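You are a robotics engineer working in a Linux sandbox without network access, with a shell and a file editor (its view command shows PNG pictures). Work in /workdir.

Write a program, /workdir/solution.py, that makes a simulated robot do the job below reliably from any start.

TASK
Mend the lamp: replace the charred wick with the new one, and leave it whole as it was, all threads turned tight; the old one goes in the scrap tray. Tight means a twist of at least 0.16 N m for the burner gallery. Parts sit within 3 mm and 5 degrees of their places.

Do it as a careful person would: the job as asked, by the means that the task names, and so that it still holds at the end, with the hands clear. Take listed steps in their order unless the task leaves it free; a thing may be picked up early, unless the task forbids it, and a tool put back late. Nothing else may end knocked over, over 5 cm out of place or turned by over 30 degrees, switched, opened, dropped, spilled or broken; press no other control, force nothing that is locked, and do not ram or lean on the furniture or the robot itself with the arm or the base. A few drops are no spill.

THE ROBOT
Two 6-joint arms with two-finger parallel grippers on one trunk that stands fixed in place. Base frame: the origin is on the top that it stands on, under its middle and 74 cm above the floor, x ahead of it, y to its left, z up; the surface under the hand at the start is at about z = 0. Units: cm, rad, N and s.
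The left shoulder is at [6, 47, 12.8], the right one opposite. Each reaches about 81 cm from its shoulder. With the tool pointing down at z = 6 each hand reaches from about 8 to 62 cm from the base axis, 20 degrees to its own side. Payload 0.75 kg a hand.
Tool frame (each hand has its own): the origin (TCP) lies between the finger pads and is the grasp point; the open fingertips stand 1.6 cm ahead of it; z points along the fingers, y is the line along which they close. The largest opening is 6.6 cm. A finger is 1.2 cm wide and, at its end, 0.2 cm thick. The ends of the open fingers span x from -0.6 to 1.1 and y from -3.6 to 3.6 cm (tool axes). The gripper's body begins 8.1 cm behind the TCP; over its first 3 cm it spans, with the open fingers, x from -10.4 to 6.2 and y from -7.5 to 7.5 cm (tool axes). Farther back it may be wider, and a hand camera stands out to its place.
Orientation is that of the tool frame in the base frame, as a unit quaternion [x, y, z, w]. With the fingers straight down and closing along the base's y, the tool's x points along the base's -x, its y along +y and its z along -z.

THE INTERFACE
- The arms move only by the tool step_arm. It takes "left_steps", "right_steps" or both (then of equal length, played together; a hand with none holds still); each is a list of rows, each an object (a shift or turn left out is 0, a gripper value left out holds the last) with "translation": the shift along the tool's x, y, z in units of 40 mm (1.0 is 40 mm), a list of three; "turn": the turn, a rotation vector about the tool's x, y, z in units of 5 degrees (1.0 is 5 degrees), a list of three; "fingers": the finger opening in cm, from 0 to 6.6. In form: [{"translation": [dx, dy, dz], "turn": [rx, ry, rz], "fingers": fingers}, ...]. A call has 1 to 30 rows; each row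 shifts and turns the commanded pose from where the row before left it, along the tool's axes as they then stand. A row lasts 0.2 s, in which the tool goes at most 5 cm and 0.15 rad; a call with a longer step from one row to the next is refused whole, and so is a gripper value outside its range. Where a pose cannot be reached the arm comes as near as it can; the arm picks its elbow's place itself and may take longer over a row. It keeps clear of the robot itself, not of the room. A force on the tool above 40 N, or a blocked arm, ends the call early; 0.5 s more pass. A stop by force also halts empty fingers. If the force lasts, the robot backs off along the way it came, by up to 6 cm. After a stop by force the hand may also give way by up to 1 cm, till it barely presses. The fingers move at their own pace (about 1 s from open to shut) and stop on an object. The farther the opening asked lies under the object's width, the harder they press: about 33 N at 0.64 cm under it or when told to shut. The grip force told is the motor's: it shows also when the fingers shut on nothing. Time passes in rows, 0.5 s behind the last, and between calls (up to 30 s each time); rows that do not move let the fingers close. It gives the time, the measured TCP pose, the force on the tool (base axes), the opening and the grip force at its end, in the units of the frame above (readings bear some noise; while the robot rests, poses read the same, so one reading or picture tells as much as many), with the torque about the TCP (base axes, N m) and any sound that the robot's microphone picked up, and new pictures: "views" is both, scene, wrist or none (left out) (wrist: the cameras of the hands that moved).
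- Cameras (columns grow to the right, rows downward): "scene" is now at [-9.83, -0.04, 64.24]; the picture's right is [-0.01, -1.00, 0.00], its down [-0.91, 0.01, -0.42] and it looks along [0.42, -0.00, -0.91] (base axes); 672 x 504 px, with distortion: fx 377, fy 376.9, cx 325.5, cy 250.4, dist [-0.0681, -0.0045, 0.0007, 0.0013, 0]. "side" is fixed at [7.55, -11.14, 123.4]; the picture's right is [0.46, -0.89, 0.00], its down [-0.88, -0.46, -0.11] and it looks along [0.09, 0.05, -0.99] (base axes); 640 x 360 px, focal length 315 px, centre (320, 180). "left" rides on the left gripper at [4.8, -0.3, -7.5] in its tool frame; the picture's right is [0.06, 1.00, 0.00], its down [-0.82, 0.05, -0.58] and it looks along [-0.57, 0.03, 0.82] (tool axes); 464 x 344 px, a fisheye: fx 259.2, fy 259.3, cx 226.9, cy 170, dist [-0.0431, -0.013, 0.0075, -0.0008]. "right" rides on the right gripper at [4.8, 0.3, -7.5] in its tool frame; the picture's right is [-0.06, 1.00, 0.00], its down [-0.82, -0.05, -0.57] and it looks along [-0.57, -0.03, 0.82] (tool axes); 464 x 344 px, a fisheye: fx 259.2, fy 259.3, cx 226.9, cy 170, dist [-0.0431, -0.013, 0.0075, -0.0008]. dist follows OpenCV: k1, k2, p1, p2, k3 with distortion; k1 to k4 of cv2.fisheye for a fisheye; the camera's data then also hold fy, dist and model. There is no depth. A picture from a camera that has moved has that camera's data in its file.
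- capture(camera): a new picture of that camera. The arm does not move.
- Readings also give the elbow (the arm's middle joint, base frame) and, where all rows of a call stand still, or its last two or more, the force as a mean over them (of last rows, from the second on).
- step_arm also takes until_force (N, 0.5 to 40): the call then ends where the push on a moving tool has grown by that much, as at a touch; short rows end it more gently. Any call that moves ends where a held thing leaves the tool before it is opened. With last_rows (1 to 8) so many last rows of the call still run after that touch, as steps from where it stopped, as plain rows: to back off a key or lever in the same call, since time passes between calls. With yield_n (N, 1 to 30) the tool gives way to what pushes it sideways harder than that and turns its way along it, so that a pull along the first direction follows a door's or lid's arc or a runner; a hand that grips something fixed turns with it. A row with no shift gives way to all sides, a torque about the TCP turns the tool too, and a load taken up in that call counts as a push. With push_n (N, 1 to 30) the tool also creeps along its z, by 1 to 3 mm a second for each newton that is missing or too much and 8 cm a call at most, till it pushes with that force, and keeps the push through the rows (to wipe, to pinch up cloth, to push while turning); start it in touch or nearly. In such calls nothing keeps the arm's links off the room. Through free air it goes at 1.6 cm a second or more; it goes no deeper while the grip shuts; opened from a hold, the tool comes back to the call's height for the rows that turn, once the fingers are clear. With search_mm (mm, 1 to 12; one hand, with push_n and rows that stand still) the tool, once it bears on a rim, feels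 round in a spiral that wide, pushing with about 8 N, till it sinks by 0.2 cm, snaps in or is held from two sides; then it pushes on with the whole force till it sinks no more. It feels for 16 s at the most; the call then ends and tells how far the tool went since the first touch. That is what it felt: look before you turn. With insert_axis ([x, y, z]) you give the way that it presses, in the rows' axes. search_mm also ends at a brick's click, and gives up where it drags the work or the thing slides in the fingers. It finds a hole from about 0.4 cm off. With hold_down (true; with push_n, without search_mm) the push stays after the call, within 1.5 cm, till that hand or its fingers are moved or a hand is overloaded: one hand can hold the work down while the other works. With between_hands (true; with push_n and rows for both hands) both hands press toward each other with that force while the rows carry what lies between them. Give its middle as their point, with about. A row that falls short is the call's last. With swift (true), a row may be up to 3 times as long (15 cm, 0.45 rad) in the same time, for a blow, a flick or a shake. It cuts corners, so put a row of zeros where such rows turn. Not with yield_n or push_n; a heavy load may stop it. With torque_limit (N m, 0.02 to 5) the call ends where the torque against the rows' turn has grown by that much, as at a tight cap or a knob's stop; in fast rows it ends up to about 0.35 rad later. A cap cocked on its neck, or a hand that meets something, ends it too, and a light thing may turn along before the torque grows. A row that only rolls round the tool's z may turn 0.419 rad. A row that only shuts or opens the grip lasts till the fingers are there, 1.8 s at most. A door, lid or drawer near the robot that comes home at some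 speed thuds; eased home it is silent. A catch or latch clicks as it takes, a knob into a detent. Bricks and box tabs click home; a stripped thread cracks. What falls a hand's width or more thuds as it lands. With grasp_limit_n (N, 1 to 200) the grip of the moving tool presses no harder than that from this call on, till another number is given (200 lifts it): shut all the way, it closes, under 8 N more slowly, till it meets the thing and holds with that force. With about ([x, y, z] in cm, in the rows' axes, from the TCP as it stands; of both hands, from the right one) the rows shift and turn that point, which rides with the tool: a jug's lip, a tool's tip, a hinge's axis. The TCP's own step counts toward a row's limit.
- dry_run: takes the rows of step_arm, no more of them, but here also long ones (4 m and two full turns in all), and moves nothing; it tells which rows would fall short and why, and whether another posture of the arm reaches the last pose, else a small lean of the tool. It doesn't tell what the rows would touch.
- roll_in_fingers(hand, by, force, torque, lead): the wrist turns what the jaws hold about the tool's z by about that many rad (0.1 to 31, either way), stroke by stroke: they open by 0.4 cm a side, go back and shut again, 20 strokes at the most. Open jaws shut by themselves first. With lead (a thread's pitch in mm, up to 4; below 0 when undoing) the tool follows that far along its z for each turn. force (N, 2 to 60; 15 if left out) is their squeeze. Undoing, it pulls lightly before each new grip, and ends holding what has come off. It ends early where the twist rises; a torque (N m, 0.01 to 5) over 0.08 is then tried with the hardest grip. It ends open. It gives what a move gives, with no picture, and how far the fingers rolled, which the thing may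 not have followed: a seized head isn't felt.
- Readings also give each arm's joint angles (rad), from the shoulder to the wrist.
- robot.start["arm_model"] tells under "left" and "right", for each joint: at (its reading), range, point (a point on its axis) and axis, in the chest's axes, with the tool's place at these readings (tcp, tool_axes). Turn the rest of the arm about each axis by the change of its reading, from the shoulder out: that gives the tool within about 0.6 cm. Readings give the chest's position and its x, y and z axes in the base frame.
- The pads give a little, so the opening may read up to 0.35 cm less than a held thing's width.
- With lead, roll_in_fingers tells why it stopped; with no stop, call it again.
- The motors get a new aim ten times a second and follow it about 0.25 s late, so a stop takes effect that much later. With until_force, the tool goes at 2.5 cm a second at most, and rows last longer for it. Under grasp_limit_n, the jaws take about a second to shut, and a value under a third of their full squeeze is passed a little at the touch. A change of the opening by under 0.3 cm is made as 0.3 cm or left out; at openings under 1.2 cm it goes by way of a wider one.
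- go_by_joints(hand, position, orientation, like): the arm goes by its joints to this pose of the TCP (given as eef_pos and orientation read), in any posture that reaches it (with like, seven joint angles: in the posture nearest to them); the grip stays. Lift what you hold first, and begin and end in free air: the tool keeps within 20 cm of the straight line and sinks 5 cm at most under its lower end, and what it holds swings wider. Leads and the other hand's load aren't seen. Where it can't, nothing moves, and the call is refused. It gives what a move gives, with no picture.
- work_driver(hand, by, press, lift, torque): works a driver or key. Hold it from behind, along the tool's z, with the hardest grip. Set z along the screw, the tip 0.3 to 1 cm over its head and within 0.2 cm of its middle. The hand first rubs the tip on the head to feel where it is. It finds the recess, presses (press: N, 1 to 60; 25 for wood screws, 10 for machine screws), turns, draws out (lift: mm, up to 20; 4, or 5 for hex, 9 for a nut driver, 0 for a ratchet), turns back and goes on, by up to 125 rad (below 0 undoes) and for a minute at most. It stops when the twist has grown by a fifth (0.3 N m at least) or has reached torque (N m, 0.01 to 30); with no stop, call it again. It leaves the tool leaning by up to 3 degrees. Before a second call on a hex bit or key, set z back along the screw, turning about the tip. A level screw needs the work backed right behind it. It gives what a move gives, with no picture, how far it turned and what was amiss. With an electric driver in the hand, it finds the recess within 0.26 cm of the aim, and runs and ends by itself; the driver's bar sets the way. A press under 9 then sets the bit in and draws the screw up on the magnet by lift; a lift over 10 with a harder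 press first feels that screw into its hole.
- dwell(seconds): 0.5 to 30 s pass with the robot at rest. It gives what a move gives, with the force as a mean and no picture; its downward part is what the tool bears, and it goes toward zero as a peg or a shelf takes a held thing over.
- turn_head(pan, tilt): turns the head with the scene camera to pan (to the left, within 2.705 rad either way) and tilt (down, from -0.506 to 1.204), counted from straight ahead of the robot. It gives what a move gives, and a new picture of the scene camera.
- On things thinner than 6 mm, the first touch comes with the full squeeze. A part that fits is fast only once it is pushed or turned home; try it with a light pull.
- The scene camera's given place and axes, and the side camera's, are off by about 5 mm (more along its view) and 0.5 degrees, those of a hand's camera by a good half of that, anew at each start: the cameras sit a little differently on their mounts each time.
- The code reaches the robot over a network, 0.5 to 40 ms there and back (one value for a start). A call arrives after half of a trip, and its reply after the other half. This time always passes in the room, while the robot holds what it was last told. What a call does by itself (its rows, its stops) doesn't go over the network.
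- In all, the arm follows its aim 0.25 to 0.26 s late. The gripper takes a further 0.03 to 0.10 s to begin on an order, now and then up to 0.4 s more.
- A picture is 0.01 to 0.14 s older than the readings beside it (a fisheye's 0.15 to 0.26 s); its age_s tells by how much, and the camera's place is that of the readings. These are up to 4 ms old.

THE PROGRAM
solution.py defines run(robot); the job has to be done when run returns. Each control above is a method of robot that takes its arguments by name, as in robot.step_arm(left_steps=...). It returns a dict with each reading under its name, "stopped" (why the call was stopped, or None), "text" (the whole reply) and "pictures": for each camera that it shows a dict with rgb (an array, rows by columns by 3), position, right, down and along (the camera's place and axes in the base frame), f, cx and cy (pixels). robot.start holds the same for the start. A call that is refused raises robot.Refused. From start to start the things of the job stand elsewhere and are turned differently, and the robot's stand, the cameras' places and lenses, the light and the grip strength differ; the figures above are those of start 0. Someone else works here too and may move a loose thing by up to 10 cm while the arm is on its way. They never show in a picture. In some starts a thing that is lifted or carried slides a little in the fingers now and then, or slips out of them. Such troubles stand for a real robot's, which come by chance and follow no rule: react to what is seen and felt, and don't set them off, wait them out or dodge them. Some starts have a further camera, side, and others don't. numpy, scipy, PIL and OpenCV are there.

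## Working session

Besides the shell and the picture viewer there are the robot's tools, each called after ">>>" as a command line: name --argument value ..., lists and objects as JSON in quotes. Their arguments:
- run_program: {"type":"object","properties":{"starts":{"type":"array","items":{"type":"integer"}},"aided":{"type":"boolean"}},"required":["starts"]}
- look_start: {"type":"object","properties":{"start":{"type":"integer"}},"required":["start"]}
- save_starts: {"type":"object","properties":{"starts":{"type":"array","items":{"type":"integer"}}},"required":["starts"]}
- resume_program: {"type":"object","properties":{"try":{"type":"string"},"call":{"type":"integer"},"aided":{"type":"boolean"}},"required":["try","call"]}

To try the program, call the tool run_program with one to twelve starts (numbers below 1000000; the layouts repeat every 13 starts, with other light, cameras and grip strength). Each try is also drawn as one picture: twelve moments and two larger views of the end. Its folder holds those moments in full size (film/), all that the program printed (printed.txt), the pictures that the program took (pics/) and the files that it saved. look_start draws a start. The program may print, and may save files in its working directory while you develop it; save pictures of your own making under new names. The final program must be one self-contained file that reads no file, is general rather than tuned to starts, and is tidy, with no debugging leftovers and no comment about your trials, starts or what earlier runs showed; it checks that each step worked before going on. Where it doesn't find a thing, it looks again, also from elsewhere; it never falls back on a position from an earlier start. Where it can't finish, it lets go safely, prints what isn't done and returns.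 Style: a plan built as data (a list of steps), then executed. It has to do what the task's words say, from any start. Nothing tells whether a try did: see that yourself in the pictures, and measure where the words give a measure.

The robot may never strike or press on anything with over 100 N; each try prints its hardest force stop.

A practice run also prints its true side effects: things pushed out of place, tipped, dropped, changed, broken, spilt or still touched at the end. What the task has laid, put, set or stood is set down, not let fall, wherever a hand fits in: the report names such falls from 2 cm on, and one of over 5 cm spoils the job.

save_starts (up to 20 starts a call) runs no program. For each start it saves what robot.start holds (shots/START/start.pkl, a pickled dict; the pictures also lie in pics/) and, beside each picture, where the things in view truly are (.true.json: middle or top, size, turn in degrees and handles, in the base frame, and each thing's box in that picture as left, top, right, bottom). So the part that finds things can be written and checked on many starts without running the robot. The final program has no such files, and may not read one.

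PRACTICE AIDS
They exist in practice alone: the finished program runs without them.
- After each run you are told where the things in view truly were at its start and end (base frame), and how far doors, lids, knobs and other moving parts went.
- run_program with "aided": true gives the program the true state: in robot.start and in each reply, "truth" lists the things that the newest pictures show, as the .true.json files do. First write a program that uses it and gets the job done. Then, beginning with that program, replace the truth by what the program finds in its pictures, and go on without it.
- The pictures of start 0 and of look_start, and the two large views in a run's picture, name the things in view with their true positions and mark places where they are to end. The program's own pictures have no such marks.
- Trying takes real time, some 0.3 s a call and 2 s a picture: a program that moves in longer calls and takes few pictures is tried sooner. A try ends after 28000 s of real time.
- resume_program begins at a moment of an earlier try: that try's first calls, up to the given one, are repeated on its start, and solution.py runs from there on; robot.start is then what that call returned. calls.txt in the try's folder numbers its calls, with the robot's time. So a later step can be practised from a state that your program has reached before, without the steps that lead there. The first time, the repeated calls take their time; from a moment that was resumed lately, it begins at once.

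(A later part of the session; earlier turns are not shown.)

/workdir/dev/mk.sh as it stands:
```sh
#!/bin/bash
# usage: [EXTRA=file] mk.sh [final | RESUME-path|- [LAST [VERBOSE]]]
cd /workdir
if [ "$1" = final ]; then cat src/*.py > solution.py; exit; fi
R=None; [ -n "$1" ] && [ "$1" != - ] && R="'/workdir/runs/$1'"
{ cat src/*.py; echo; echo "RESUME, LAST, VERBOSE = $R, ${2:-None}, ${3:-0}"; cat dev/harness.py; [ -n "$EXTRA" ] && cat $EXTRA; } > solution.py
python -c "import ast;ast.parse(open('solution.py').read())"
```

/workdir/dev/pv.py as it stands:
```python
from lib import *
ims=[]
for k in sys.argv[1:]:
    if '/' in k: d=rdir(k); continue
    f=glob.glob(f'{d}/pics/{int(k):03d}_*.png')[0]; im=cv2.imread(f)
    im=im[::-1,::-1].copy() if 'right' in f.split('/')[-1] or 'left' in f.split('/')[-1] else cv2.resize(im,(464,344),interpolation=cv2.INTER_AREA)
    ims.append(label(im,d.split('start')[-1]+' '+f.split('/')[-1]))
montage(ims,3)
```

View /workdir/view/a.png

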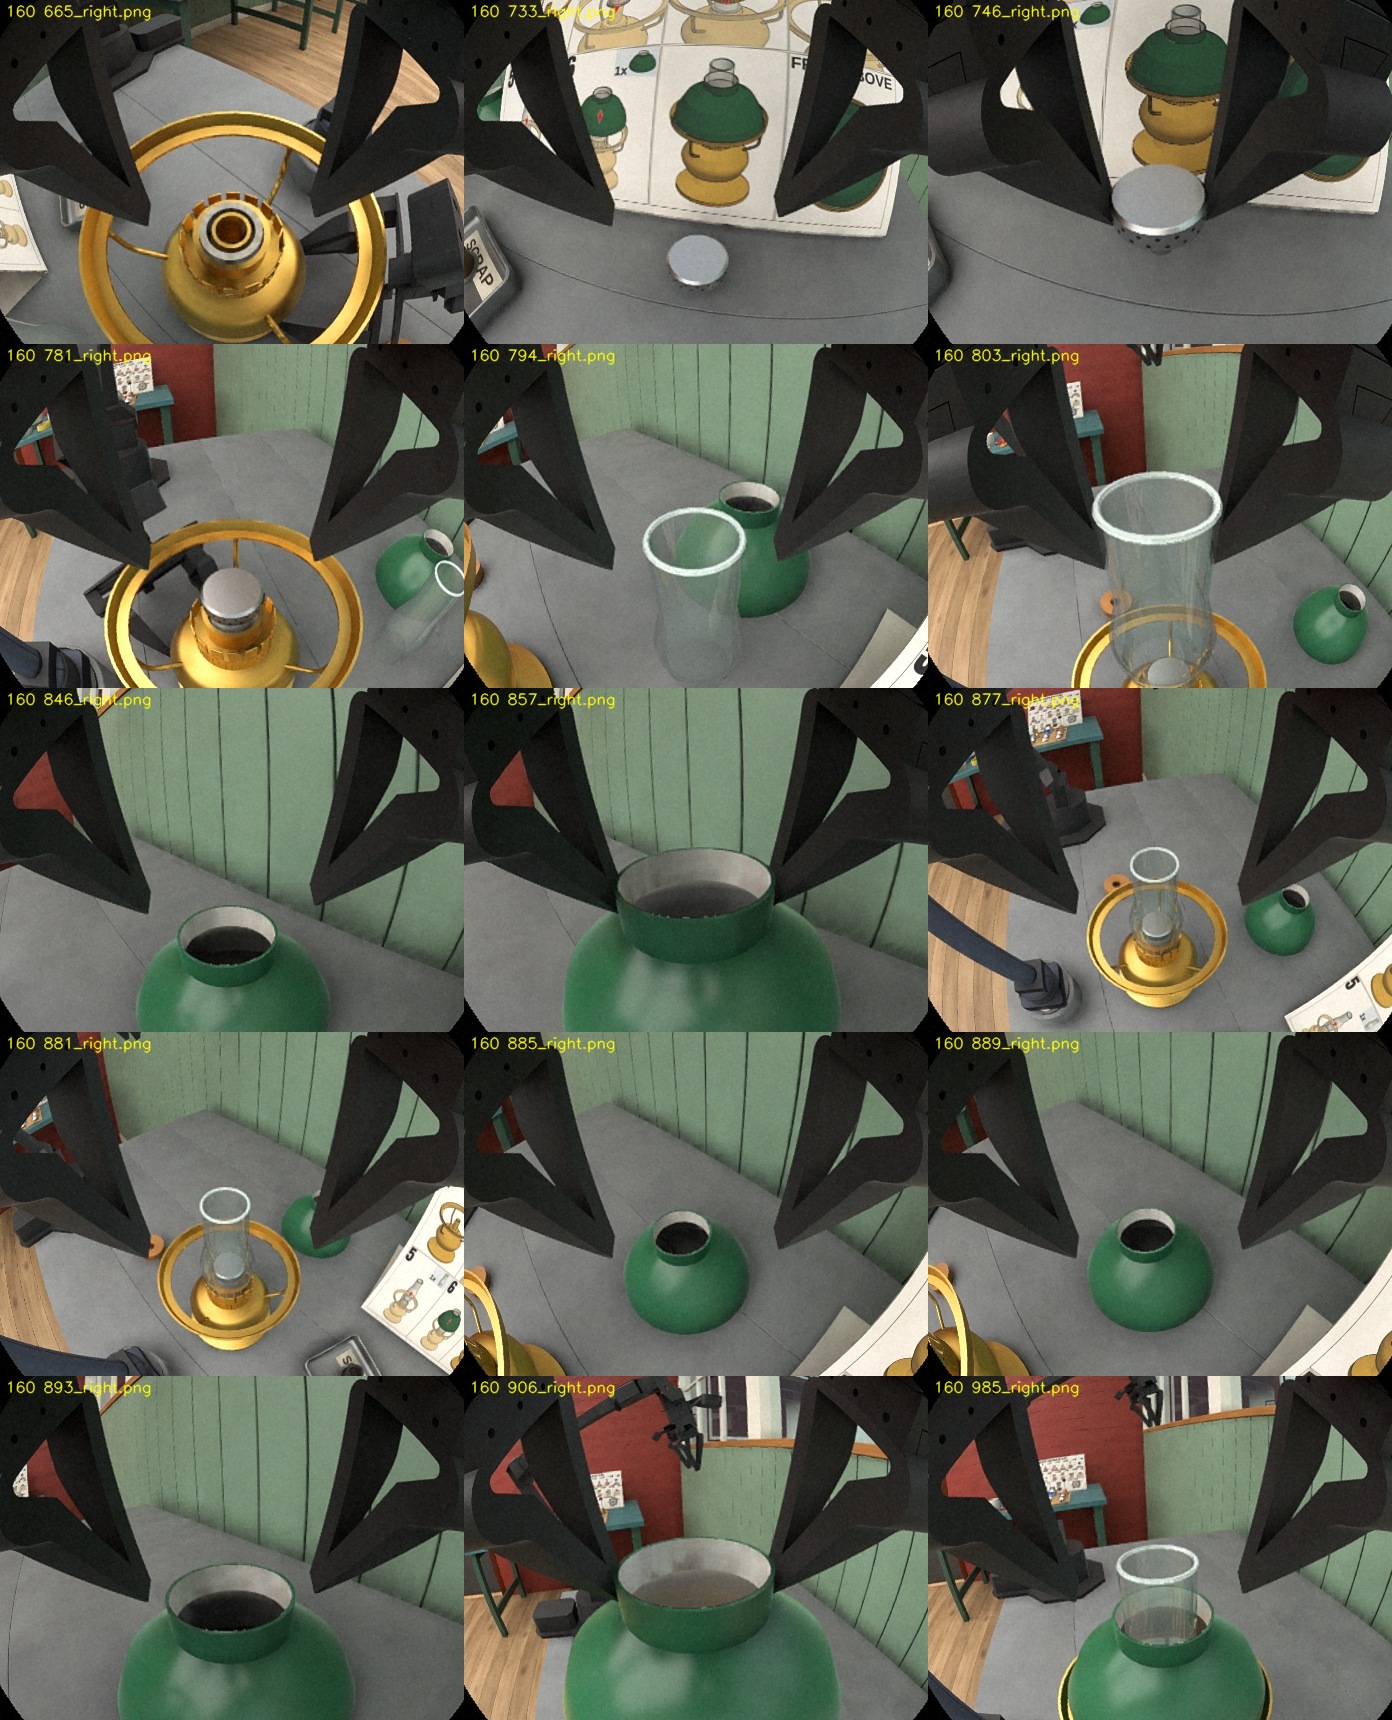

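View /workdir/runs/082_start160/film.png

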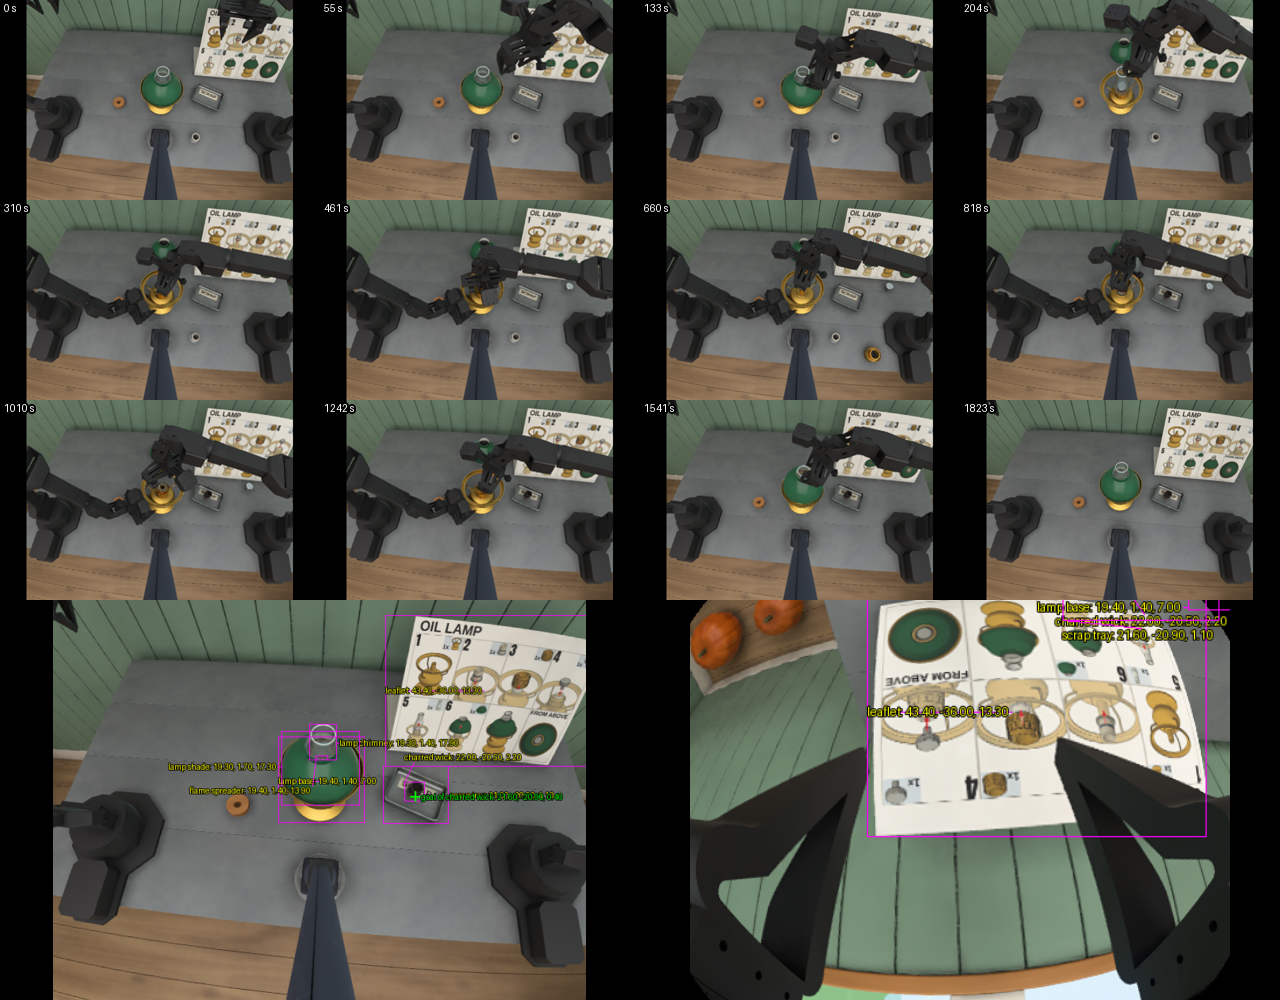

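```bash
cd /workdir; L=$(ls runs/082_start160/pics | grep png | cut -d_ -f1 | sed 's/^0*//' | sort -n | awk '$1>=983' | tr '\n' ' '); echo $L; sed -n '925,1125p' runs/082_start160/calls.txt | awk '{printf "%s:%s:%s ", $1,$2,substr($4,1,4)}' | cut -c1-3500; cd dev; python pv.py 82/160 $L; grep -n "def feel_down" -A32 ../src/d_arm.py
```

```text
983 985 1005 1007 1088 1090 1104 1106 1183 1185
925:1570.2:step 926:1572.4:step 927:1573.5:step 928:1575.7:step 929:1576.8:step 930:1577.9:step 931:1579.0:step 932:1580.1:step 933:1581.2:step 934:1582.1:step 935:1583.2:step 936:1584.4:step 937:1586.1:step 938:1587.2:step 939:1589.3:step 940:1590.4:step 941:1591.5:step 942:1593.7:step 943:1595.8:step 944:1597.9:step 945:1598.6:step 946:1600.3:step 947:1601.0:step 948:1602.7:step 949:1603.8:step 950:1604.9:step 951:1606.0:step 952:1607.2:step 953:1608.3:step 954:1609.4:step 955:1610.5:step 956:1611.6:step 957:1612.7:step 958:1613.8:step 959:1614.9:step 960:1616.0:step 961:1617.2:step 962:1618.3:step 963:1619.4:step 964:1620.5:step 965:1621.6:step 966:1622.7:step 967:1623.8:step 968:1624.9:step 969:1626.0:step 970:1627.2:step 971:1628.3:step 972:1629.4:step 973:1630.5:step 974:1631.6:step 975:1632.7:step 976:1633.8:step 977:1635.0:step 978:1636.1:step 979:1637.2:step 980:1638.3:step 981:1639.4:step 982:1640.5:step 983:1641.6:step 984:1642.7:step 985:1643.8:step 986:1645.0:step 987:1646.1:step 988:1647.2:step 989:1648.3:step 990:1649.4:step 991:1650.5:step 992:1651.6:step 993:1652.7:step 994:1653.8:step 995:1655.0:step 996:1656.1:step 997:1657.2:step 998:1658.3:step 999:1659.4:step 1000:1660.5:step 1001:1661.6:step 1002:1662.7:step 1003:1663.8:step 1004:1665.0:step 1005:1666.1:step 1006:1667.2:step 1007:1668.3:step 1008:1669.4:step 1009:1670.5:step 1010:1671.6:step 1011:1672.7:step 1012:1673.8:step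 1013:1675.0:step 1014:1676.1:step 1015:1677.2:step 1016:1678.2:step 1017:1679.3:step 1018:1680.4:step 1019:1681.3:step 1020:1682.2:step 1021:1684.4:step 1022:1685.7:step 1023:1687.0:step 1024:1688.1:step 1025:1689.2:step 1026:1690.7:step 1027:1690.7:capt 1028:1693.7:step 1029:1694.4:step 1030:1696.7:step 1031:1697.8:step 1032:1699.7:step 1033:1700.8:step 1034:1701.7:step 1035:1702.8:step 1036:1704.0:step 1037:1705.9:step 1038:1707.0:step 1039:1709.1:step 1040:1711.2:step 1041:1713.3:step 1042:1716.1:step 1043:1716.8:step 1044:1718.6:step 1045:1719.3:step 1046:1720.9:step 1047:1722.0:step 1048:1723.1:step 1049:1724.2:step 1050:1725.3:step 1051:1726.4:step 1052:1727.5:step 1053:1728.7:step 1054:1729.8:step 1055:1730.9:step 1056:1732.0:step 1057:1733.1:step 1058:1734.2:step 1059:1735.3:step 1060:1736.4:step 1061:1737.5:step 1062:1738.7:step 1063:1739.8:step 1064:1740.9:step 1065:1742.0:step 1066:1743.1:step 1067:1744.2:step 1068:1745.3:step 1069:1746.4:step 1070:1747.5:step 1071:1748.7:step 1072:1749.8:step 1073:1750.9:step 1074:1752.0:step 1075:1753.1:step 1076:1754.2:step 1077:1755.3:step 1078:1756.4:step 1079:1757.5:step 1080:1758.7:step 1081:1759.8:step 1082:1760.9:step 1083:1762.0:step 1084:1763.1:step 1085:1764.2:step 1086:1765.3:step 1087:1766.4:step 1088:1767.6:step 1089:1768.7:step 1090:1769.8:step 1091:1770.9:step 1092:1772.0:step 1093:1773.1:step 1094:1774.2:step 1095:1775.4:step 1096:1776.5:step 1097:1777.7:step 1098:1778.8:step 1099:1779.9:step 1100:1781.0:step 1101:1782.1:step 1102:1783.2:step 1103:1784.3:step 1104:1785.4:step 1105:1786.5:step 1106:1787.7:step 1107:1788.8:step 1108:1789.9:step 1109:1791.0:step 1110:1792.1:step 1111:1793.2:step 1112:1794.3:step 1113:1795.5:step 1114:1796.6:step 1115:1797.5:step 1116:1798.4:step 1117:1800.5:step 1118:1801.6:step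 1119:1803.1:step 1120:1806.0:step 1121:1806.8:step 1122:1813.0:step 1123:1813.7:step 1124:1820.8:step 1125:1822.9:step 
226:    def feel_down(self, goal, frame, touch, beyond):
227-        """Step down through the goal till something resists, or `beyond` it; tells how far past it the tool got.
228-
229-        Nothing is expected in its way till `touch` cm past the goal (negative: before it)."""
230-        ahead = past = goal[2] - self.pose()[0][2]
231-        while past < beyond:
232-            ahead += 0.2
233-            self.follow([self.chain.solve(goal - ahead * UP, frame, self.q)[0]], learn=ahead < touch)
234-            past = goal[2] - self.pose()[0][2]
235-            if self.force[2] + 10 * (ahead - past) > (12 if ahead < touch else 9.5):
236-                break
237-        return past
238-
239-    def press(self, place, frame, force):
240-        """Order the soft joints so far beyond a pose that the tool, if it is held there, presses with a force."""
241-        q = self.chain.solve(place, frame, self.q)[0]
242-        tcp, _, points, axes = self.chain.links(q)
243-        self.follow([q + np.cross(axes, tcp - points) @ force / STIFFNESS], learn=False)
244-
245-    def jaws(self, opening, squeeze=200):
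246-        self.send([{'fingers': float(min(opening, OPEN))}], grasp_limit_n=squeeze)
247-        self.send([{}, {}])
248-        self.doubt[:, 0, 0] += 2e-3 ** 2
249-
250-    def look(self):
251-        """A picture of the hand's camera, placed by the corrected chain, with the fingers masked."""
252-        picture = Picture(self.send([{}], views='wrist')['pictures'][self.side])
253-        picture.q, picture.opening = self.q, self.opening
254-        return self.placed(picture)
255-
256-    def placed(self, picture):
257-        v, u = np.indices(picture.hidden.shape)
258-        mask = (np.hypot(u - picture.centre[0], v - picture.centre[1]) > 0.95 * picture.focal[0]).astype(np.uint8)
```

View /workdir/view/a.png

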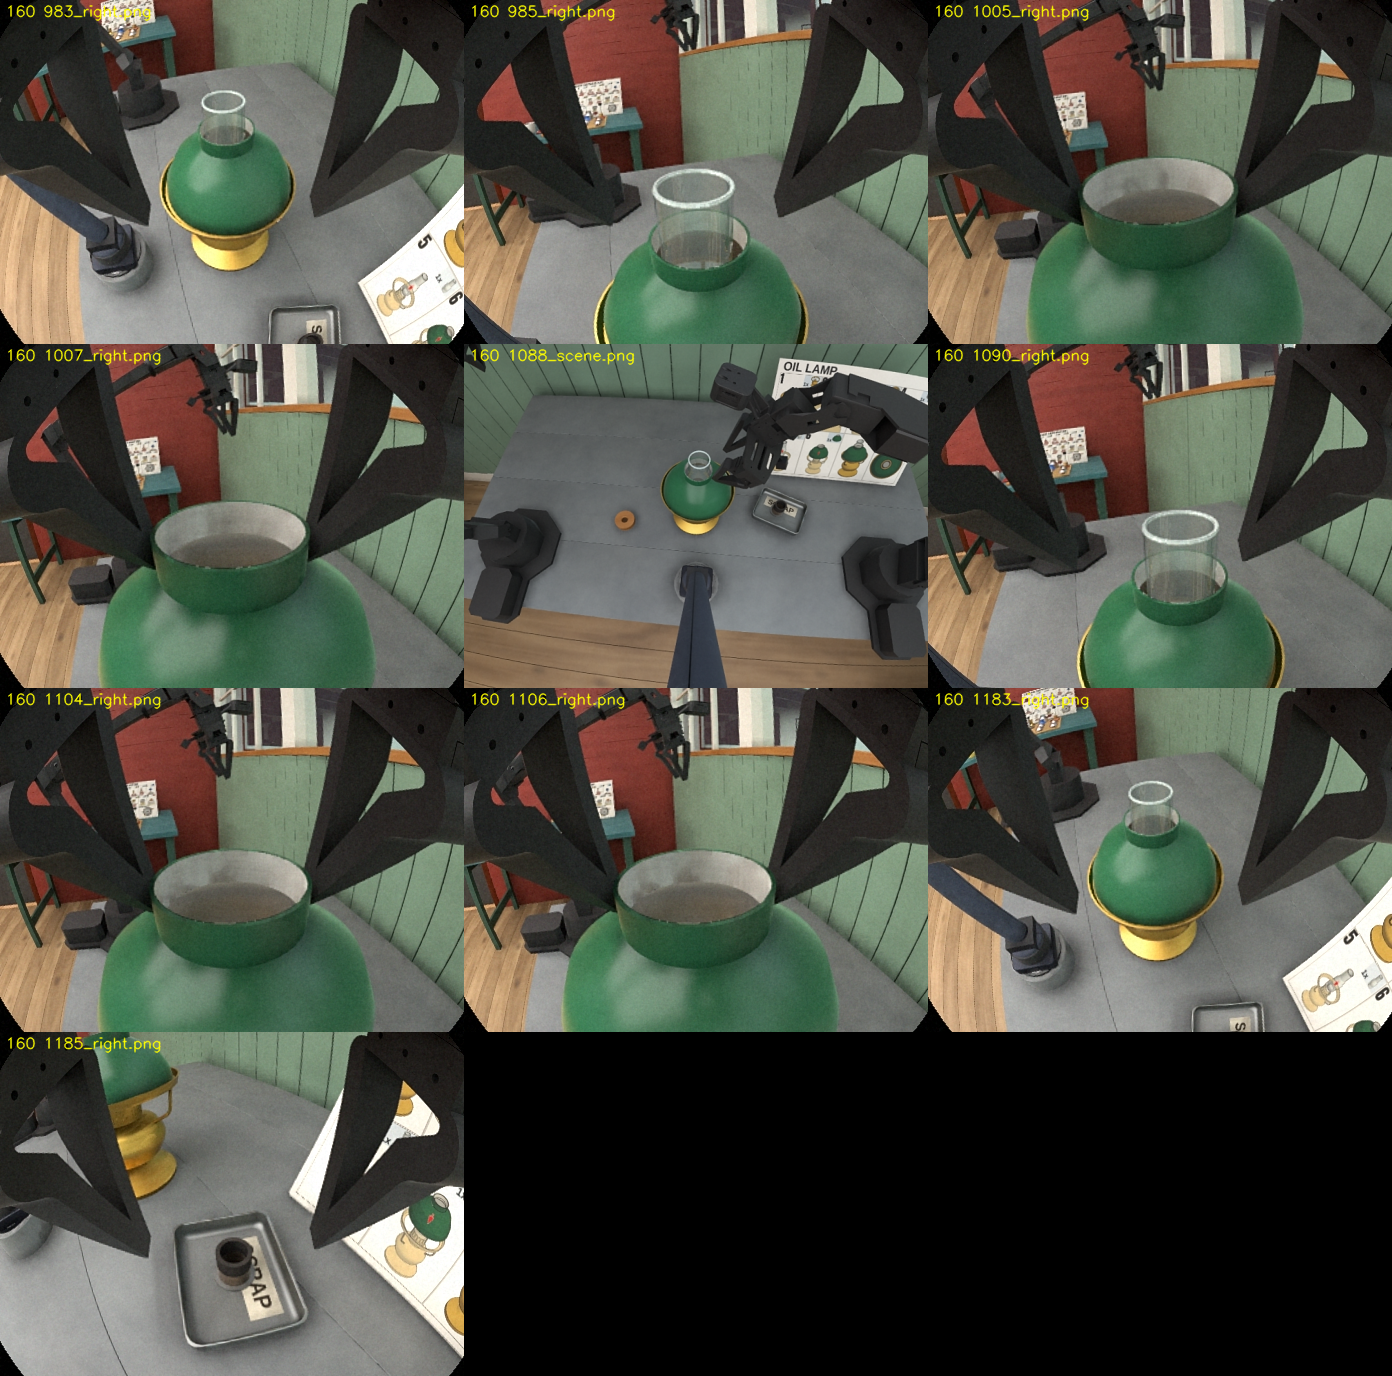

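```bash
cd /workdir && dev/mk.sh final && awk 'length>120' solution.py | wc -l && cp solution.py /tmp/solution_v13.py && python -m py_compile solution.py && diff /tmp/solution_v12.py solution.py; grep -n "open(\|pickle\|truth\|_forced" solution.py; cd dev && timeout 100 python mock.py q 0 3 2>&1 | tail -4; cd ..; cmp solution.py /tmp/solution_v13.py && echo clean
```

```text
0
1677c1677
<             if self.lamp and self.tray and self.leaflet and NEW_WICK in self.loose:
---
>             if self.lamp and self.tray and self.leaflet:
1679c1679
<         raise Trouble('the lamp, the scrap tray, the leaflet and the new wick are not all found')
---
>         raise Trouble('the lamp, the scrap tray and the leaflet are not all found')
1701a1702,1716
>     def make_sure_of(self, part):
>         """Unless a loose part was seen clearly, look closely at its likeliest places, then all over the bench."""
>         if part in self.loose and self.loose[part].stands():
>             return
>         room, lamp = self.room(self.right, ['lamp', part]), [(WHOLE_LAMP, self.lamp)]
>         hunches = [sight(room.screening(picture, self.bench), part.shape, [Pose(WORK_AREA, UP)], 42, lamp, tilt=0.3)
>                    for picture in self.overviews()]
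>         for hunch in sorted(hunches, key=lambda hunch: -hunch.share * hunch.count ** 0.3):
>             self.note(part, loose=Pose(flat(part.middle(hunch)), UP))
>             picture = self.view_from_above(self.loose[part].foot, 12)
>             if picture and self.locate(part, picture):
>                 return
>         self.lose(part)
>         self.search_for(part)
> 
1839a1855
>     ('make sure of the new wick', Job.make_sure_of, NEW_WICK),
START 0 lamp [17.03 -1.  ] [-0.8  0.2] wick [-0.5  0.1] tray [-0.5 -0.1] holder [14.12 20.18] leaflet [array([ 28.5 , -37.45,   0.  ]), np.float64(-100.5)]
   ok 987 s
START 3 lamp [19.72 -1.  ] [ 0.6 -0.3] wick [ 0.7 -0.3] tray [0.7 0.2] holder [ 0.5 -0.7] leaflet [array([ 30.8, -39.8,   0. ]), -87]
   ok 994 s
clean
```

>>> run_program --starts '[171,172,173,174,175,176,177,178,179,180,181,182]' --aided false

```text
start 171: the program ran to its end; ended at 1440 s after 873 calls; force stops 0; side effects: none; picture: runs/084_start171/film.png
truly, at the start (base frame, cm): lamp base middle [18.0, -8.8, 7.0], turned -88.0 degrees; new wick middle [4.2, -13.9, 1.8], turned -99.0 degrees; lamp chimney middle [18.0, -8.8, 17.9], turned -88.0 degrees; lamp shade middle [18.0, -8.8, 17.3], turned -88.0 degrees; burner gallery middle [18.0, -8.8, 11.2], turned -88.0 degrees; flame spreader middle [18.0, -8.8, 13.9], turned -88.0 degrees; scrap top [14.4, -28.4, 0.4], turned -76.0 degrees; leaflet middle [50.6, -39.8, 13.3], turned -91.0 degrees; scrap tray middle [14.4, -28.4, 1.1], turned -76.0 degrees
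truly, at the end (base frame, cm): lamp base middle [17.9, -9.2, 7.0], turned -85.0 degrees; new wick middle [17.9, -9.3, 12.2], turned -75.0 degrees; lamp chimney middle [18.0, -9.1, 17.9], turned -92.0 degrees; lamp shade middle [18.0, -9.2, 17.3], turned -93.0 degrees; burner gallery middle [17.9, -9.2, 11.2], turned -129.0 degrees; flame spreader middle [17.9, -9.2, 13.9], turned -94.0 degrees; charred wick middle [14.7, -28.3, 2.2], turned -91.0 degrees; scrap top [14.4, -28.4, 0.4], turned -76.0 degrees; leaflet middle [50.6, -39.8, 13.3], turned -91.0 degrees; scrap tray middle [14.4, -28.4, 1.1], turned -76.0 degrees
find the things
gauge the right arm
gauge the left arm
make sure of the new wick
take the shade off
take the chimney off
hold the lamp's foot
pull the flame spreader out
unscrew the burner gallery
put the burner gallery aside
put the charred wick in the scrap tray
fit the new wick
  it sits 1.4 mm and 0.4 degrees off its place
put the burner gallery on
  it sits 0.5 mm and 0.5 degrees off its place
screw the burner gallery tight
  the twist is 0.30 N m; it sits 0.4 mm and 0.1 degrees off its place
press the flame spreader in
  it sits 1.1 mm and 1.0 degrees off its place
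let go of the lamp's foot
put the chimney on
  it sits 1.1 mm and 0.2 degrees off its place
put the shade on
  it sits 1.1 mm and 0.5 degrees off its place
see that the charred wick is still in the tray
stand clear
The lamp is mended.

start 172: the program ran to its end; ended at 1473 s after 890 calls; force stops 0; side effects: none; picture: runs/084_start172/film.png
truly, at the start (base frame, cm): lamp base middle [19.1, -0.7, 7.0], turned -73.0 degrees; new wick middle [1.4, -8.6, 1.8], turned -101.0 degrees; lamp chimney middle [19.1, -0.7, 17.9], turned -73.0 degrees; lamp shade middle [19.1, -0.7, 17.3], turned -73.0 degrees; burner gallery middle [19.1, -0.7, 11.2], turned -73.0 degrees; flame spreader middle [19.1, -0.7, 13.9], turned -73.0 degrees; scrap top [12.9, -20.6, 0.4], turned -107.0 degrees; leaflet middle [39.9, -39.5, 13.3], turned -87.0 degrees; scrap tray middle [12.9, -20.6, 1.1], turned -107.0 degrees; wooden holder middle [13.3, 26.4, 0.8], turned -114.0 degrees
truly, at the end (base frame, cm): lamp base middle [19.3, -1.2, 7.0], turned -74.0 degrees; new wick middle [19.2, -1.1, 12.2], turned -124.0 degrees; lamp chimney middle [19.3, -1.1, 17.9], turned -74.0 degrees; lamp shade middle [19.2, -1.1, 17.3], turned -73.0 degrees; burner gallery middle [19.3, -1.2, 11.2], turned -118.0 degrees; flame spreader middle [19.3, -1.2, 13.9], turned -74.0 degrees; charred wick middle [13.1, -20.5, 2.2], turned -73.0 degrees; scrap top [12.9, -20.6, 0.4], turned -107.0 degrees; leaflet middle [39.9, -39.5, 13.3], turned -87.0 degrees; wooden holder middle [13.3, 26.4, 0.8], turned -114.0 degrees
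find the things
gauge the right arm
gauge the left arm
make sure of the new wick
take the shade off
take the chimney off
hold the lamp's foot
pull the flame spreader out
unscrew the burner gallery
put the burner gallery aside
put the charred wick in the scrap tray
fit the new wick
  it sits 0.8 mm and 0.5 degrees off its place
put the burner gallery on
  it sits 0.3 mm and 0.1 degrees off its place
screw the burner gallery tight
  the twist is 0.32 N m; it sits 0.4 mm and 0.8 degrees off its place
press the flame spreader in
  it sits 0.9 mm and 0.4 degrees off its place
let go of the lamp's foot
put the chimney on
  it sits 0.3 mm and 0.3 degrees off its place
put the shade on
  it sits 1.1 mm and 0.5 degrees off its place
see that the charred wick is still in the tray
stand clear
The lamp is mended.

start 173: the program ran to its end; ended at 1569 s after 925 calls; force stops 0; side effects: none; picture: runs/084_start173/film.png
truly, at the start (base frame, cm): lamp base middle [17.7, 0.9, 7.0], turned -81.0 degrees; new wick middle [2.1, -14.4, 1.8], turned -80.0 degrees; lamp chimney middle [17.7, 0.9, 17.9], turned -81.0 degrees; lamp shade middle [17.7, 0.9, 17.3], turned -81.0 degrees; burner gallery middle [17.7, 0.9, 11.2], turned -81.0 degrees; flame spreader middle [17.7, 0.9, 13.9], turned -81.0 degrees; scrap top [21.6, -20.9, 0.4], turned -111.0 degrees; scrap tray middle [21.6, -20.9, 1.1], turned -111.0 degrees; wooden holder middle [15.3, 20.1, 0.8], turned -70.0 degrees; leaflet middle [43.4, -36.0, 13.3], turned -90.0 degrees
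truly, at the end (base frame, cm): lamp base middle [18.1, 0.6, 7.0], turned -78.0 degrees; new wick middle [18.2, 0.7, 12.2], turned -101.0 degrees; lamp chimney middle [18.1, 0.7, 17.9], turned -83.0 degrees; lamp shade middle [18.1, 0.6, 17.3], turned -79.0 degrees; burner gallery middle [18.1, 0.6, 11.2], turned -132.0 degrees; flame spreader middle [18.1, 0.6, 13.9], turned -81.0 degrees; charred wick middle [22.2, -20.5, 2.2], turned -96.0 degrees; scrap top [21.6, -20.9, 0.4], turned -111.0 degrees; leaflet middle [43.4, -36.0, 13.3], turned -90.0 degrees
find the things
gauge the right arm
gauge the left arm
make sure of the new wick
take the shade off
take the chimney off
hold the lamp's foot
pull the flame spreader out
unscrew the burner gallery
put the burner gallery aside
put the charred wick in the scrap tray
fit the new wick
  it sits 0.7 mm and 0.2 degrees off its place
put the burner gallery on
  it sits 0.6 mm and 1.0 degrees off its place
screw the burner gallery tight
  the twist is 0.46 N m; it sits 0.5 mm and 0.5 degrees off its place
press the flame spreader in
  it sits 0.6 mm and 0.8 degrees off its place
let go of the lamp's foot
put the chimney on
  it sits 0.6 mm and 0.1 degrees off its place
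put the shade on
  it sits 0.2 mm and 0.4 degrees off its place
see that the charred wick is still in the tray
stand clear
The lamp is mended.

start 174: the program ran to its end; ended at 1589 s after 974 calls; force stops 0; side effects: none; picture: runs/084_start174/film.png
truly, at the start (base frame, cm): lamp base middle [16.0, 3.3, 7.0], turned -95.0 degrees; new wick middle [0.8, -15.4, 1.8], turned -84.0 degrees; lamp chimney middle [16.0, 3.3, 17.9], turned -95.0 degrees; lamp shade middle [16.0, 3.3, 17.3], turned -95.0 degrees; burner gallery middle [16.0, 3.3, 11.2], turned -95.0 degrees; flame spreader middle [16.0, 3.3, 13.9], turned -95.0 degrees; scrap top [14.1, -19.5, 0.4], turned -61.0 degrees; scrap tray middle [14.1, -19.5, 1.1], turned -61.0 degrees; leaflet middle [39.4, -35.1, 13.3], turned -103.0 degrees; wooden holder middle [16.4, 31.2, 0.8], turned -94.0 degrees
truly, at the end (base frame, cm): lamp base middle [16.2, 2.0, 7.0], turned -94.0 degrees; new wick middle [16.3, 2.0, 12.2], turned -41.0 degrees; lamp chimney middle [16.3, 2.0, 17.9], turned -95.0 degrees; lamp shade middle [16.2, 2.0, 17.3], turned -143.0 degrees; burner gallery middle [16.2, 2.0, 11.2], turned 170.0 degrees; flame spreader middle [16.2, 2.0, 13.9], turned -94.0 degrees; charred wick middle [14.2, -19.4, 2.2], turned -100.0 degrees; scrap top [14.1, -19.5, 0.4], turned -61.0 degrees; leaflet middle [39.4, -35.1, 13.3], turned -103.0 degrees; wooden holder middle [16.4, 31.2, 0.8], turned -94.0 degrees
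find the things
gauge the right arm
gauge the left arm
make sure of the new wick
take the shade off
take the chimney off
hold the lamp's foot
pull the flame spreader out
unscrew the burner gallery
put the burner gallery aside
put the charred wick in the scrap tray
fit the new wick
  it sits 0.9 mm and 0.2 degrees off its place
put the burner gallery on
  it sits 0.2 mm and 0.6 degrees off its place
screw the burner gallery tight
  the twist is 0.32 N m; it sits 0.6 mm and 0.6 degrees off its place
press the flame spreader in
  it sits 1.2 mm and 0.1 degrees off its place
let go of the lamp's foot
put the chimney on
  it sits 0.9 mm and 0.2 degrees off its place
put the shade on
  it sits 0.7 mm and 0.3 degrees off its place
see that the charred wick is still in the tray
stand clear
The lamp is mended.

start 175: the program ran to its end; ended at 1492 s after 913 calls; force stops 0; side effects: none; picture: runs/084_start175/film.png
truly, at the start (base frame, cm): lamp base middle [16.2, -2.9, 7.0], turned -82.0 degrees; new wick middle [-3.1, -12.8, 1.8], turned -106.0 degrees; lamp chimney middle [16.2, -2.9, 17.9], turned -82.0 degrees; lamp shade middle [16.2, -2.9, 17.3], turned -82.0 degrees; burner gallery middle [16.2, -2.9, 11.2], turned -82.0 degrees; flame spreader middle [16.2, -2.9, 13.9], turned -82.0 degrees; scrap top [12.3, -20.6, 0.4], turned -91.0 degrees; leaflet middle [40.1, -37.0, 13.3], turned -71.0 degrees; scrap tray middle [12.3, -20.6, 1.1], turned -91.0 degrees; wooden holder middle [12.5, 26.7, 0.8], turned -71.0 degrees
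truly, at the end (base frame, cm): lamp base middle [16.1, -3.4, 7.0], turned -80.0 degrees; new wick middle [16.1, -3.5, 12.2], turned -134.0 degrees; lamp chimney middle [16.2, -3.4, 17.9], turned -83.0 degrees; lamp shade middle [16.1, -3.5, 17.3], turned -82.0 degrees; burner gallery middle [16.1, -3.4, 11.2], turned 176.0 degrees; flame spreader middle [16.1, -3.4, 13.9], turned -82.0 degrees; charred wick middle [12.4, -20.3, 2.2], turned -81.0 degrees; scrap top [12.3, -20.6, 0.4], turned -91.0 degrees; leaflet middle [40.1, -37.0, 13.3], turned -71.0 degrees; wooden holder middle [12.5, 26.7, 0.8], turned -71.0 degrees
find the things
gauge the right arm
gauge the left arm
make sure of the new wick
take the shade off
take the chimney off
hold the lamp's foot
pull the flame spreader out
unscrew the burner gallery
put the burner gallery aside
put the charred wick in the scrap tray
fit the new wick
  it sits 0.6 mm and 0.2 degrees off its place
put the burner gallery on
  it sits 0.2 mm and 0.7 degrees off its place
screw the burner gallery tight
  the twist is 0.31 N m; it sits 0.7 mm and 0.5 degrees off its place
press the flame spreader in
  it sits 1.0 mm and 0.6 degrees off its place
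let go of the lamp's foot
put the chimney on
  it sits 1.2 mm and 0.3 degrees off its place
put the shade on
  it sits 0.4 mm and 0.2 degrees off its place
see that the charred wick is still in the tray
stand clear
The lamp is mended.

start 176: the program ran to its end; ended at 1455 s after 867 calls; force stops 0; side effects: none; picture: runs/084_start176/film.png
truly, at the start (base frame, cm): lamp base middle [16.2, -9.6, 7.0], turned -75.0 degrees; new wick middle [-3.7, -19.5, 1.8], turned -102.0 degrees; lamp chimney middle [16.2, -9.6, 17.9], turned -75.0 degrees; lamp shade middle [16.2, -9.6, 17.3], turned -75.0 degrees; burner gallery middle [16.2, -9.6, 11.2], turned -75.0 degrees; flame spreader middle [16.2, -9.6, 13.9], turned -75.0 degrees; scrap top [12.9, -30.7, 0.4], turned -102.0 degrees; leaflet middle [47.0, -36.1, 13.3], turned -81.0 degrees; scrap tray middle [12.9, -30.7, 1.1], turned -102.0 degrees
truly, at the end (base frame, cm): lamp base middle [16.3, -10.1, 7.0], turned -74.0 degrees; new wick middle [16.4, -10.2, 12.2], turned -143.0 degrees; lamp chimney middle [16.3, -10.1, 17.9], turned -66.0 degrees; lamp shade middle [16.4, -10.1, 17.3], turned -74.0 degrees; burner gallery middle [16.3, -10.1, 11.2], turned -121.0 degrees; flame spreader middle [16.3, -10.1, 13.9], turned -75.0 degrees; charred wick middle [13.1, -30.7, 2.2], turned -80.0 degrees; scrap top [12.9, -30.7, 0.4], turned -102.0 degrees; leaflet middle [47.0, -36.1, 13.3], turned -81.0 degrees; scrap tray middle [12.9, -30.7, 1.1], turned -102.0 degrees
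find the things
gauge the right arm
gauge the left arm
make sure of the new wick
take the shade off
take the chimney off
hold the lamp's foot
pull the flame spreader out
unscrew the burner gallery
put the burner gallery aside
put the charred wick in the scrap tray
fit the new wick
  it sits 0.9 mm and 0.6 degrees off its place
put the burner gallery on
  it sits 0.2 mm and 0.7 degrees off its place
screw the burner gallery tight
  the twist is 0.33 N m; it sits 0.4 mm and 0.4 degrees off its place
press the flame spreader in
  it sits 0.5 mm and 1.3 degrees off its place
let go of the lamp's foot
put the chimney on
  it sits 0.7 mm and 0.1 degrees off its place
put the shade on
  it sits 1.9 mm and 0.3 degrees off its place
see that the charred wick is still in the tray
stand clear
The lamp is mended.

start 177: the program ran to its end; ended at 1507 s after 905 calls; force stops 0; side effects: none; picture: runs/084_start177/film.png
truly, at the start (base frame, cm): lamp base middle [17.4, 2.5, 7.0], turned -109.0 degrees; new wick middle [-2.7, -14.2, 1.8], turned -124.0 degrees; lamp chimney middle [17.4, 2.5, 17.9], turned -109.0 degrees; lamp shade middle [17.4, 2.5, 17.3], turned -109.0 degrees; burner gallery middle [17.4, 2.5, 11.2], turned -109.0 degrees; flame spreader middle [17.4, 2.5, 13.9], turned -109.0 degrees; scrap top [19.4, -19.3, 0.4], turned -76.0 degrees; scrap tray middle [19.4, -19.3, 1.1], turned -76.0 degrees; leaflet middle [40.7, -38.4, 13.3], turned -96.0 degrees; wooden holder middle [-3.2, 15.0, 0.8], turned -65.0 degrees
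truly, at the end (base frame, cm): lamp base middle [17.5, 1.9, 7.0], turned -112.0 degrees; new wick middle [17.5, 1.9, 12.2], turned -174.0 degrees; lamp chimney middle [17.6, 2.0, 17.9], turned -110.0 degrees; lamp shade middle [17.5, 2.0, 17.3], turned -114.0 degrees; burner gallery middle [17.5, 1.9, 11.2], turned -155.0 degrees; flame spreader middle [17.5, 1.9, 13.9], turned -111.0 degrees; charred wick middle [19.6, -19.2, 2.2], turned -128.0 degrees; scrap top [19.4, -19.3, 0.4], turned -76.0 degrees; leaflet middle [40.7, -38.4, 13.3], turned -96.0 degrees
find the things
gauge the right arm
gauge the left arm
make sure of the new wick
take the shade off
take the chimney off
hold the lamp's foot
pull the flame spreader out
unscrew the burner gallery
put the burner gallery aside
put the charred wick in the scrap tray
fit the new wick
  it sits 0.8 mm and 0.8 degrees off its place
put the burner gallery on
  it sits 0.2 mm and 0.6 degrees off its place
screw the burner gallery tight
  the twist is 0.30 N m; it sits 0.6 mm and 0.2 degrees off its place
press the flame spreader in
  it sits 1.5 mm and 0.4 degrees off its place
let go of the lamp's foot
put the chimney on
  it sits 0.6 mm and 0.0 degrees off its place
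put the shade on
  it sits 1.2 mm and 0.5 degrees off its place
see that the charred wick is still in the tray
stand clear
The lamp is mended.

start 178: the program ran to its end; ended at 1494 s after 892 calls; force stops 0; side effects: none; picture: runs/084_start178/film.png
truly, at the start (base frame, cm): lamp base middle [18.7, -0.7, 7.0], turned -67.0 degrees; new wick middle [-0.5, -9.8, 1.8], turned -117.0 degrees; lamp chimney middle [18.7, -0.7, 17.9], turned -67.0 degrees; lamp shade middle [18.7, -0.7, 17.3], turned -67.0 degrees; burner gallery middle [18.7, -0.7, 11.2], turned -67.0 degrees; flame spreader middle [18.7, -0.7, 13.9], turned -67.0 degrees; scrap top [12.5, -23.3, 0.4], turned -81.0 degrees; leaflet middle [40.4, -39.0, 13.3], turned -80.0 degrees; scrap tray middle [12.5, -23.3, 1.1], turned -81.0 degrees; wooden holder middle [1.5, 11.7, 0.8], turned -56.0 degrees
truly, at the end (base frame, cm): lamp base middle [18.9, -0.7, 7.0], turned -69.0 degrees; new wick middle [18.9, -0.7, 12.2], turned -121.0 degrees; lamp chimney middle [18.9, -0.7, 17.9], turned -67.0 degrees; lamp shade middle [18.9, -0.7, 17.3], turned -68.0 degrees; burner gallery middle [18.9, -0.7, 11.2], turned -93.0 degrees; flame spreader middle [18.9, -0.7, 13.9], turned -68.0 degrees; charred wick middle [12.8, -23.0, 2.2], turned -69.0 degrees; scrap top [12.5, -23.3, 0.4], turned -81.0 degrees; leaflet middle [40.4, -39.0, 13.3], turned -80.0 degrees
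find the things
gauge the right arm
gauge the left arm
make sure of the new wick
take the shade off
take the chimney off
hold the lamp's foot
pull the flame spreader out
unscrew the burner gallery
put the burner gallery aside
put the charred wick in the scrap tray
fit the new wick
  it sits 0.5 mm and 0.2 degrees off its place
put the burner gallery on
  it sits 0.1 mm and 0.3 degrees off its place
screw the burner gallery tight
  the twist is 0.31 N m; it sits 0.6 mm and 0.1 degrees off its place
press the flame spreader in
  it sits 1.0 mm and 0.5 degrees off its place
let go of the lamp's foot
put the chimney on
  it sits 0.4 mm and 0.3 degrees off its place
put the shade on
  it sits 0.8 mm and 0.5 degrees off its place
see that the charred wick is still in the tray
stand clear
The lamp is mended.

start 179: the program ran to its end; ended at 1441 s after 857 calls; force stops 0; side effects: none; picture: runs/084_start179/film.png
truly, at the start (base frame, cm): lamp base middle [14.4, -5.5, 7.0], turned -89.0 degrees; new wick middle [-7.4, -9.3, 1.8], turned -106.0 degrees; lamp chimney middle [14.4, -5.5, 17.9], turned -89.0 degrees; lamp shade middle [14.4, -5.5, 17.3], turned -89.0 degrees; flame spreader middle [14.4, -5.5, 13.9], turned -89.0 degrees; scrap top [10.9, -26.6, 0.4], turned -98.0 degrees; leaflet middle [37.4, -34.9, 13.3], turned -94.0 degrees; scrap tray middle [10.9, -26.6, 1.1], turned -98.0 degrees
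truly, at the end (base frame, cm): lamp base middle [14.3, -5.4, 7.0], turned -89.0 degrees; new wick middle [14.4, -5.4, 12.2], turned -98.0 degrees; lamp chimney middle [14.2, -5.4, 17.9], turned -86.0 degrees; lamp shade middle [14.3, -5.4, 17.3], turned -89.0 degrees; burner gallery middle [14.3, -5.4, 11.2], turned -71.0 degrees; flame spreader middle [14.3, -5.4, 13.9], turned -68.0 degrees; charred wick middle [11.1, -26.4, 2.2], turned -92.0 degrees; scrap top [11.0, -26.5, 0.4], turned -98.0 degrees; leaflet middle [37.4, -34.9, 13.3], turned -94.0 degrees; scrap tray middle [11.0, -26.5, 1.1], turned -98.0 degrees
find the things
gauge the right arm
gauge the left arm
make sure of the new wick
take the shade off
take the chimney off
hold the lamp's foot
pull the flame spreader out
unscrew the burner gallery
put the burner gallery aside
put the charred wick in the scrap tray
fit the new wick
  it sits 1.0 mm and 0.5 degrees off its place
put the burner gallery on
  it sits 0.2 mm and 0.3 degrees off its place
screw the burner gallery tight
  the twist is 0.32 N m; it sits 0.6 mm and 0.1 degrees off its place
press the flame spreader in
  it sits 1.4 mm and 0.5 degrees off its place
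let go of the lamp's foot
put the chimney on
  it sits 0.9 mm and 0.1 degrees off its place
put the shade on
  it sits 0.8 mm and 0.6 degrees off its place
see that the charred wick is still in the tray
stand clear
The lamp is mended.

start 180: the program ran to its end; ended at 1419 s after 853 calls; force stops 0; side effects: none; picture: runs/084_start180/film.png
truly, at the start (base frame, cm): lamp base middle [16.4, -13.2, 7.0], turned -89.0 degrees; new wick middle [6.1, -25.1, 1.8], turned -91.0 degrees; lamp chimney middle [16.4, -13.2, 17.9], turned -89.0 degrees; lamp shade middle [16.4, -13.2, 17.3], turned -89.0 degrees; flame spreader middle [16.4, -13.2, 13.9], turned -89.0 degrees; scrap top [19.0, -31.1, 0.4], turned -99.0 degrees; leaflet middle [43.7, -38.0, 13.3], turned -94.0 degrees; scrap tray middle [19.0, -31.1, 1.1], turned -99.0 degrees
truly, at the end (base frame, cm): lamp base middle [16.5, -13.4, 7.0], turned -90.0 degrees; new wick middle [16.5, -13.4, 12.2], turned -107.0 degrees; lamp chimney middle [16.5, -13.3, 17.9], turned -91.0 degrees; lamp shade middle [16.5, -13.4, 17.3], turned -89.0 degrees; burner gallery middle [16.5, -13.4, 11.2], turned -114.0 degrees; flame spreader middle [16.5, -13.4, 13.9], turned -90.0 degrees; charred wick middle [19.2, -30.9, 2.2], turned -112.0 degrees; scrap top [19.0, -31.1, 0.4], turned -99.0 degrees; leaflet middle [43.7, -38.0, 13.3], turned -94.0 degrees; scrap tray middle [19.0, -31.1, 1.1], turned -99.0 degrees
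find the things
gauge the right arm
gauge the left arm
make sure of the new wick
take the shade off
take the chimney off
hold the lamp's foot
pull the flame spreader out
unscrew the burner gallery
put the burner gallery aside
put the charred wick in the scrap tray
fit the new wick
  it sits 0.8 mm and 0.6 degrees off its place
put the burner gallery on
  it sits 0.1 mm and 0.5 degrees off its place
screw the burner gallery tight
  the twist is 0.30 N m; it sits 0.2 mm and 0.4 degrees off its place
press the flame spreader in
  it sits 0.9 mm and 1.2 degrees off its place
let go of the lamp's foot
put the chimney on
  it sits 0.7 mm and 0.1 degrees off its place
put the shade on
  it sits 0.6 mm and 0.5 degrees off its place
see that the charred wick is still in the tray
stand clear
The lamp is mended.

start 181: the program ran to its end; ended at 1455 s after 874 calls; force stops 0; side effects: none; picture: runs/084_start181/film.png
truly, at the start (base frame, cm): lamp base middle [18.4, 1.1, 7.0], turned -67.0 degrees; new wick middle [0.6, -18.5, 1.8], turned -81.0 degrees; lamp chimney middle [18.4, 1.1, 17.9], turned -67.0 degrees; lamp shade middle [18.4, 1.1, 17.3], turned -67.0 degrees; flame spreader middle [18.4, 1.1, 13.9], turned -67.0 degrees; scrap top [15.1, -20.6, 0.4], turned -64.0 degrees; leaflet middle [37.5, -37.7, 13.3], turned -97.0 degrees; scrap tray middle [15.1, -20.6, 1.1], turned -64.0 degrees
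truly, at the end (base frame, cm): lamp base middle [18.5, 1.2, 7.0], turned -67.0 degrees; new wick middle [18.4, 1.1, 12.2], turned -68.0 degrees; lamp chimney middle [18.5, 1.2, 17.9], turned -66.0 degrees; lamp shade middle [18.5, 1.3, 17.3], turned -68.0 degrees; burner gallery middle [18.5, 1.2, 11.2], turned -89.0 degrees; flame spreader middle [18.5, 1.2, 13.9], turned -3.0 degrees; charred wick middle [15.2, -20.8, 2.2], turned -72.0 degrees; scrap top [15.1, -20.6, 0.4], turned -64.0 degrees; leaflet middle [37.5, -37.7, 13.3], turned -97.0 degrees
find the things
gauge the right arm
gauge the left arm
make sure of the new wick
take the shade off
take the chimney off
hold the lamp's foot
pull the flame spreader out
unscrew the burner gallery
put the burner gallery aside
put the charred wick in the scrap tray
fit the new wick
  it sits 0.6 mm and 0.5 degrees off its place
put the burner gallery on
  it sits 0.6 mm and 0.9 degrees off its place
screw the burner gallery tight
  the twist is 0.33 N m; it sits 0.5 mm and 0.2 degrees off its place
press the flame spreader in
  it sits 1.2 mm and 0.6 degrees off its place
let go of the lamp's foot
put the chimney on
  it sits 0.6 mm and 0.1 degrees off its place
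put the shade on
  it sits 1.3 mm and 0.3 degrees off its place
see that the charred wick is still in the tray
stand clear
The lamp is mended.

start 182: the program ran to its end; ended at 1492 s after 894 calls; force stops 0; side effects: none; picture: runs/084_start182/film.png
truly, at the start (base frame, cm): lamp base middle [17.8, -1.2, 7.0], turned -109.0 degrees; new wick middle [1.2, -15.1, 1.8], turned -102.0 degrees; lamp chimney middle [17.8, -1.2, 17.9], turned -109.0 degrees; lamp shade middle [17.8, -1.2, 17.3], turned -109.0 degrees; burner gallery middle [17.8, -1.2, 11.2], turned -109.0 degrees; flame spreader middle [17.8, -1.2, 13.9], turned -109.0 degrees; scrap top [10.9, -23.5, 0.4], turned -89.0 degrees; leaflet middle [38.3, -39.1, 13.3], turned -102.0 degrees; scrap tray middle [10.9, -23.5, 1.1], turned -89.0 degrees
truly, at the end (base frame, cm): lamp base middle [17.8, -1.0, 7.0], turned -109.0 degrees; new wick middle [17.8, -1.0, 12.2], turned -165.0 degrees; lamp chimney middle [17.8, -0.9, 17.9], turned -110.0 degrees; lamp shade middle [17.8, -1.0, 17.3], turned -110.0 degrees; burner gallery middle [17.8, -1.0, 11.2], turned -155.0 degrees; flame spreader middle [17.8, -1.0, 13.9], turned -111.0 degrees; charred wick middle [11.0, -23.3, 2.2], turned -102.0 degrees; scrap top [10.9, -23.5, 0.4], turned -89.0 degrees; leaflet middle [38.3, -39.1, 13.3], turned -102.0 degrees
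find the things
gauge the right arm
gauge the left arm
make sure of the new wick
take the shade off
take the chimney off
hold the lamp's foot
pull the flame spreader out
unscrew the burner gallery
put the burner gallery aside
put the charred wick in the scrap tray
fit the new wick
  it sits 0.9 mm and 0.4 degrees off its place
put the burner gallery on
  it sits 0.5 mm and 0.5 degrees off its place
screw the burner gallery tight
  the twist is 0.34 N m; it sits 0.7 mm and 0.1 degrees off its place
press the flame spreader in
  it sits 1.1 mm and 0.9 degrees off its place
let go of the lamp's foot
put the chimney on
  it sits 0.8 mm and 0.2 degrees off its place
put the shade on
  it sits 0.6 mm and 0.4 degrees off its place
see that the charred wick is still in the tray
stand clear
The lamp is mended.
```

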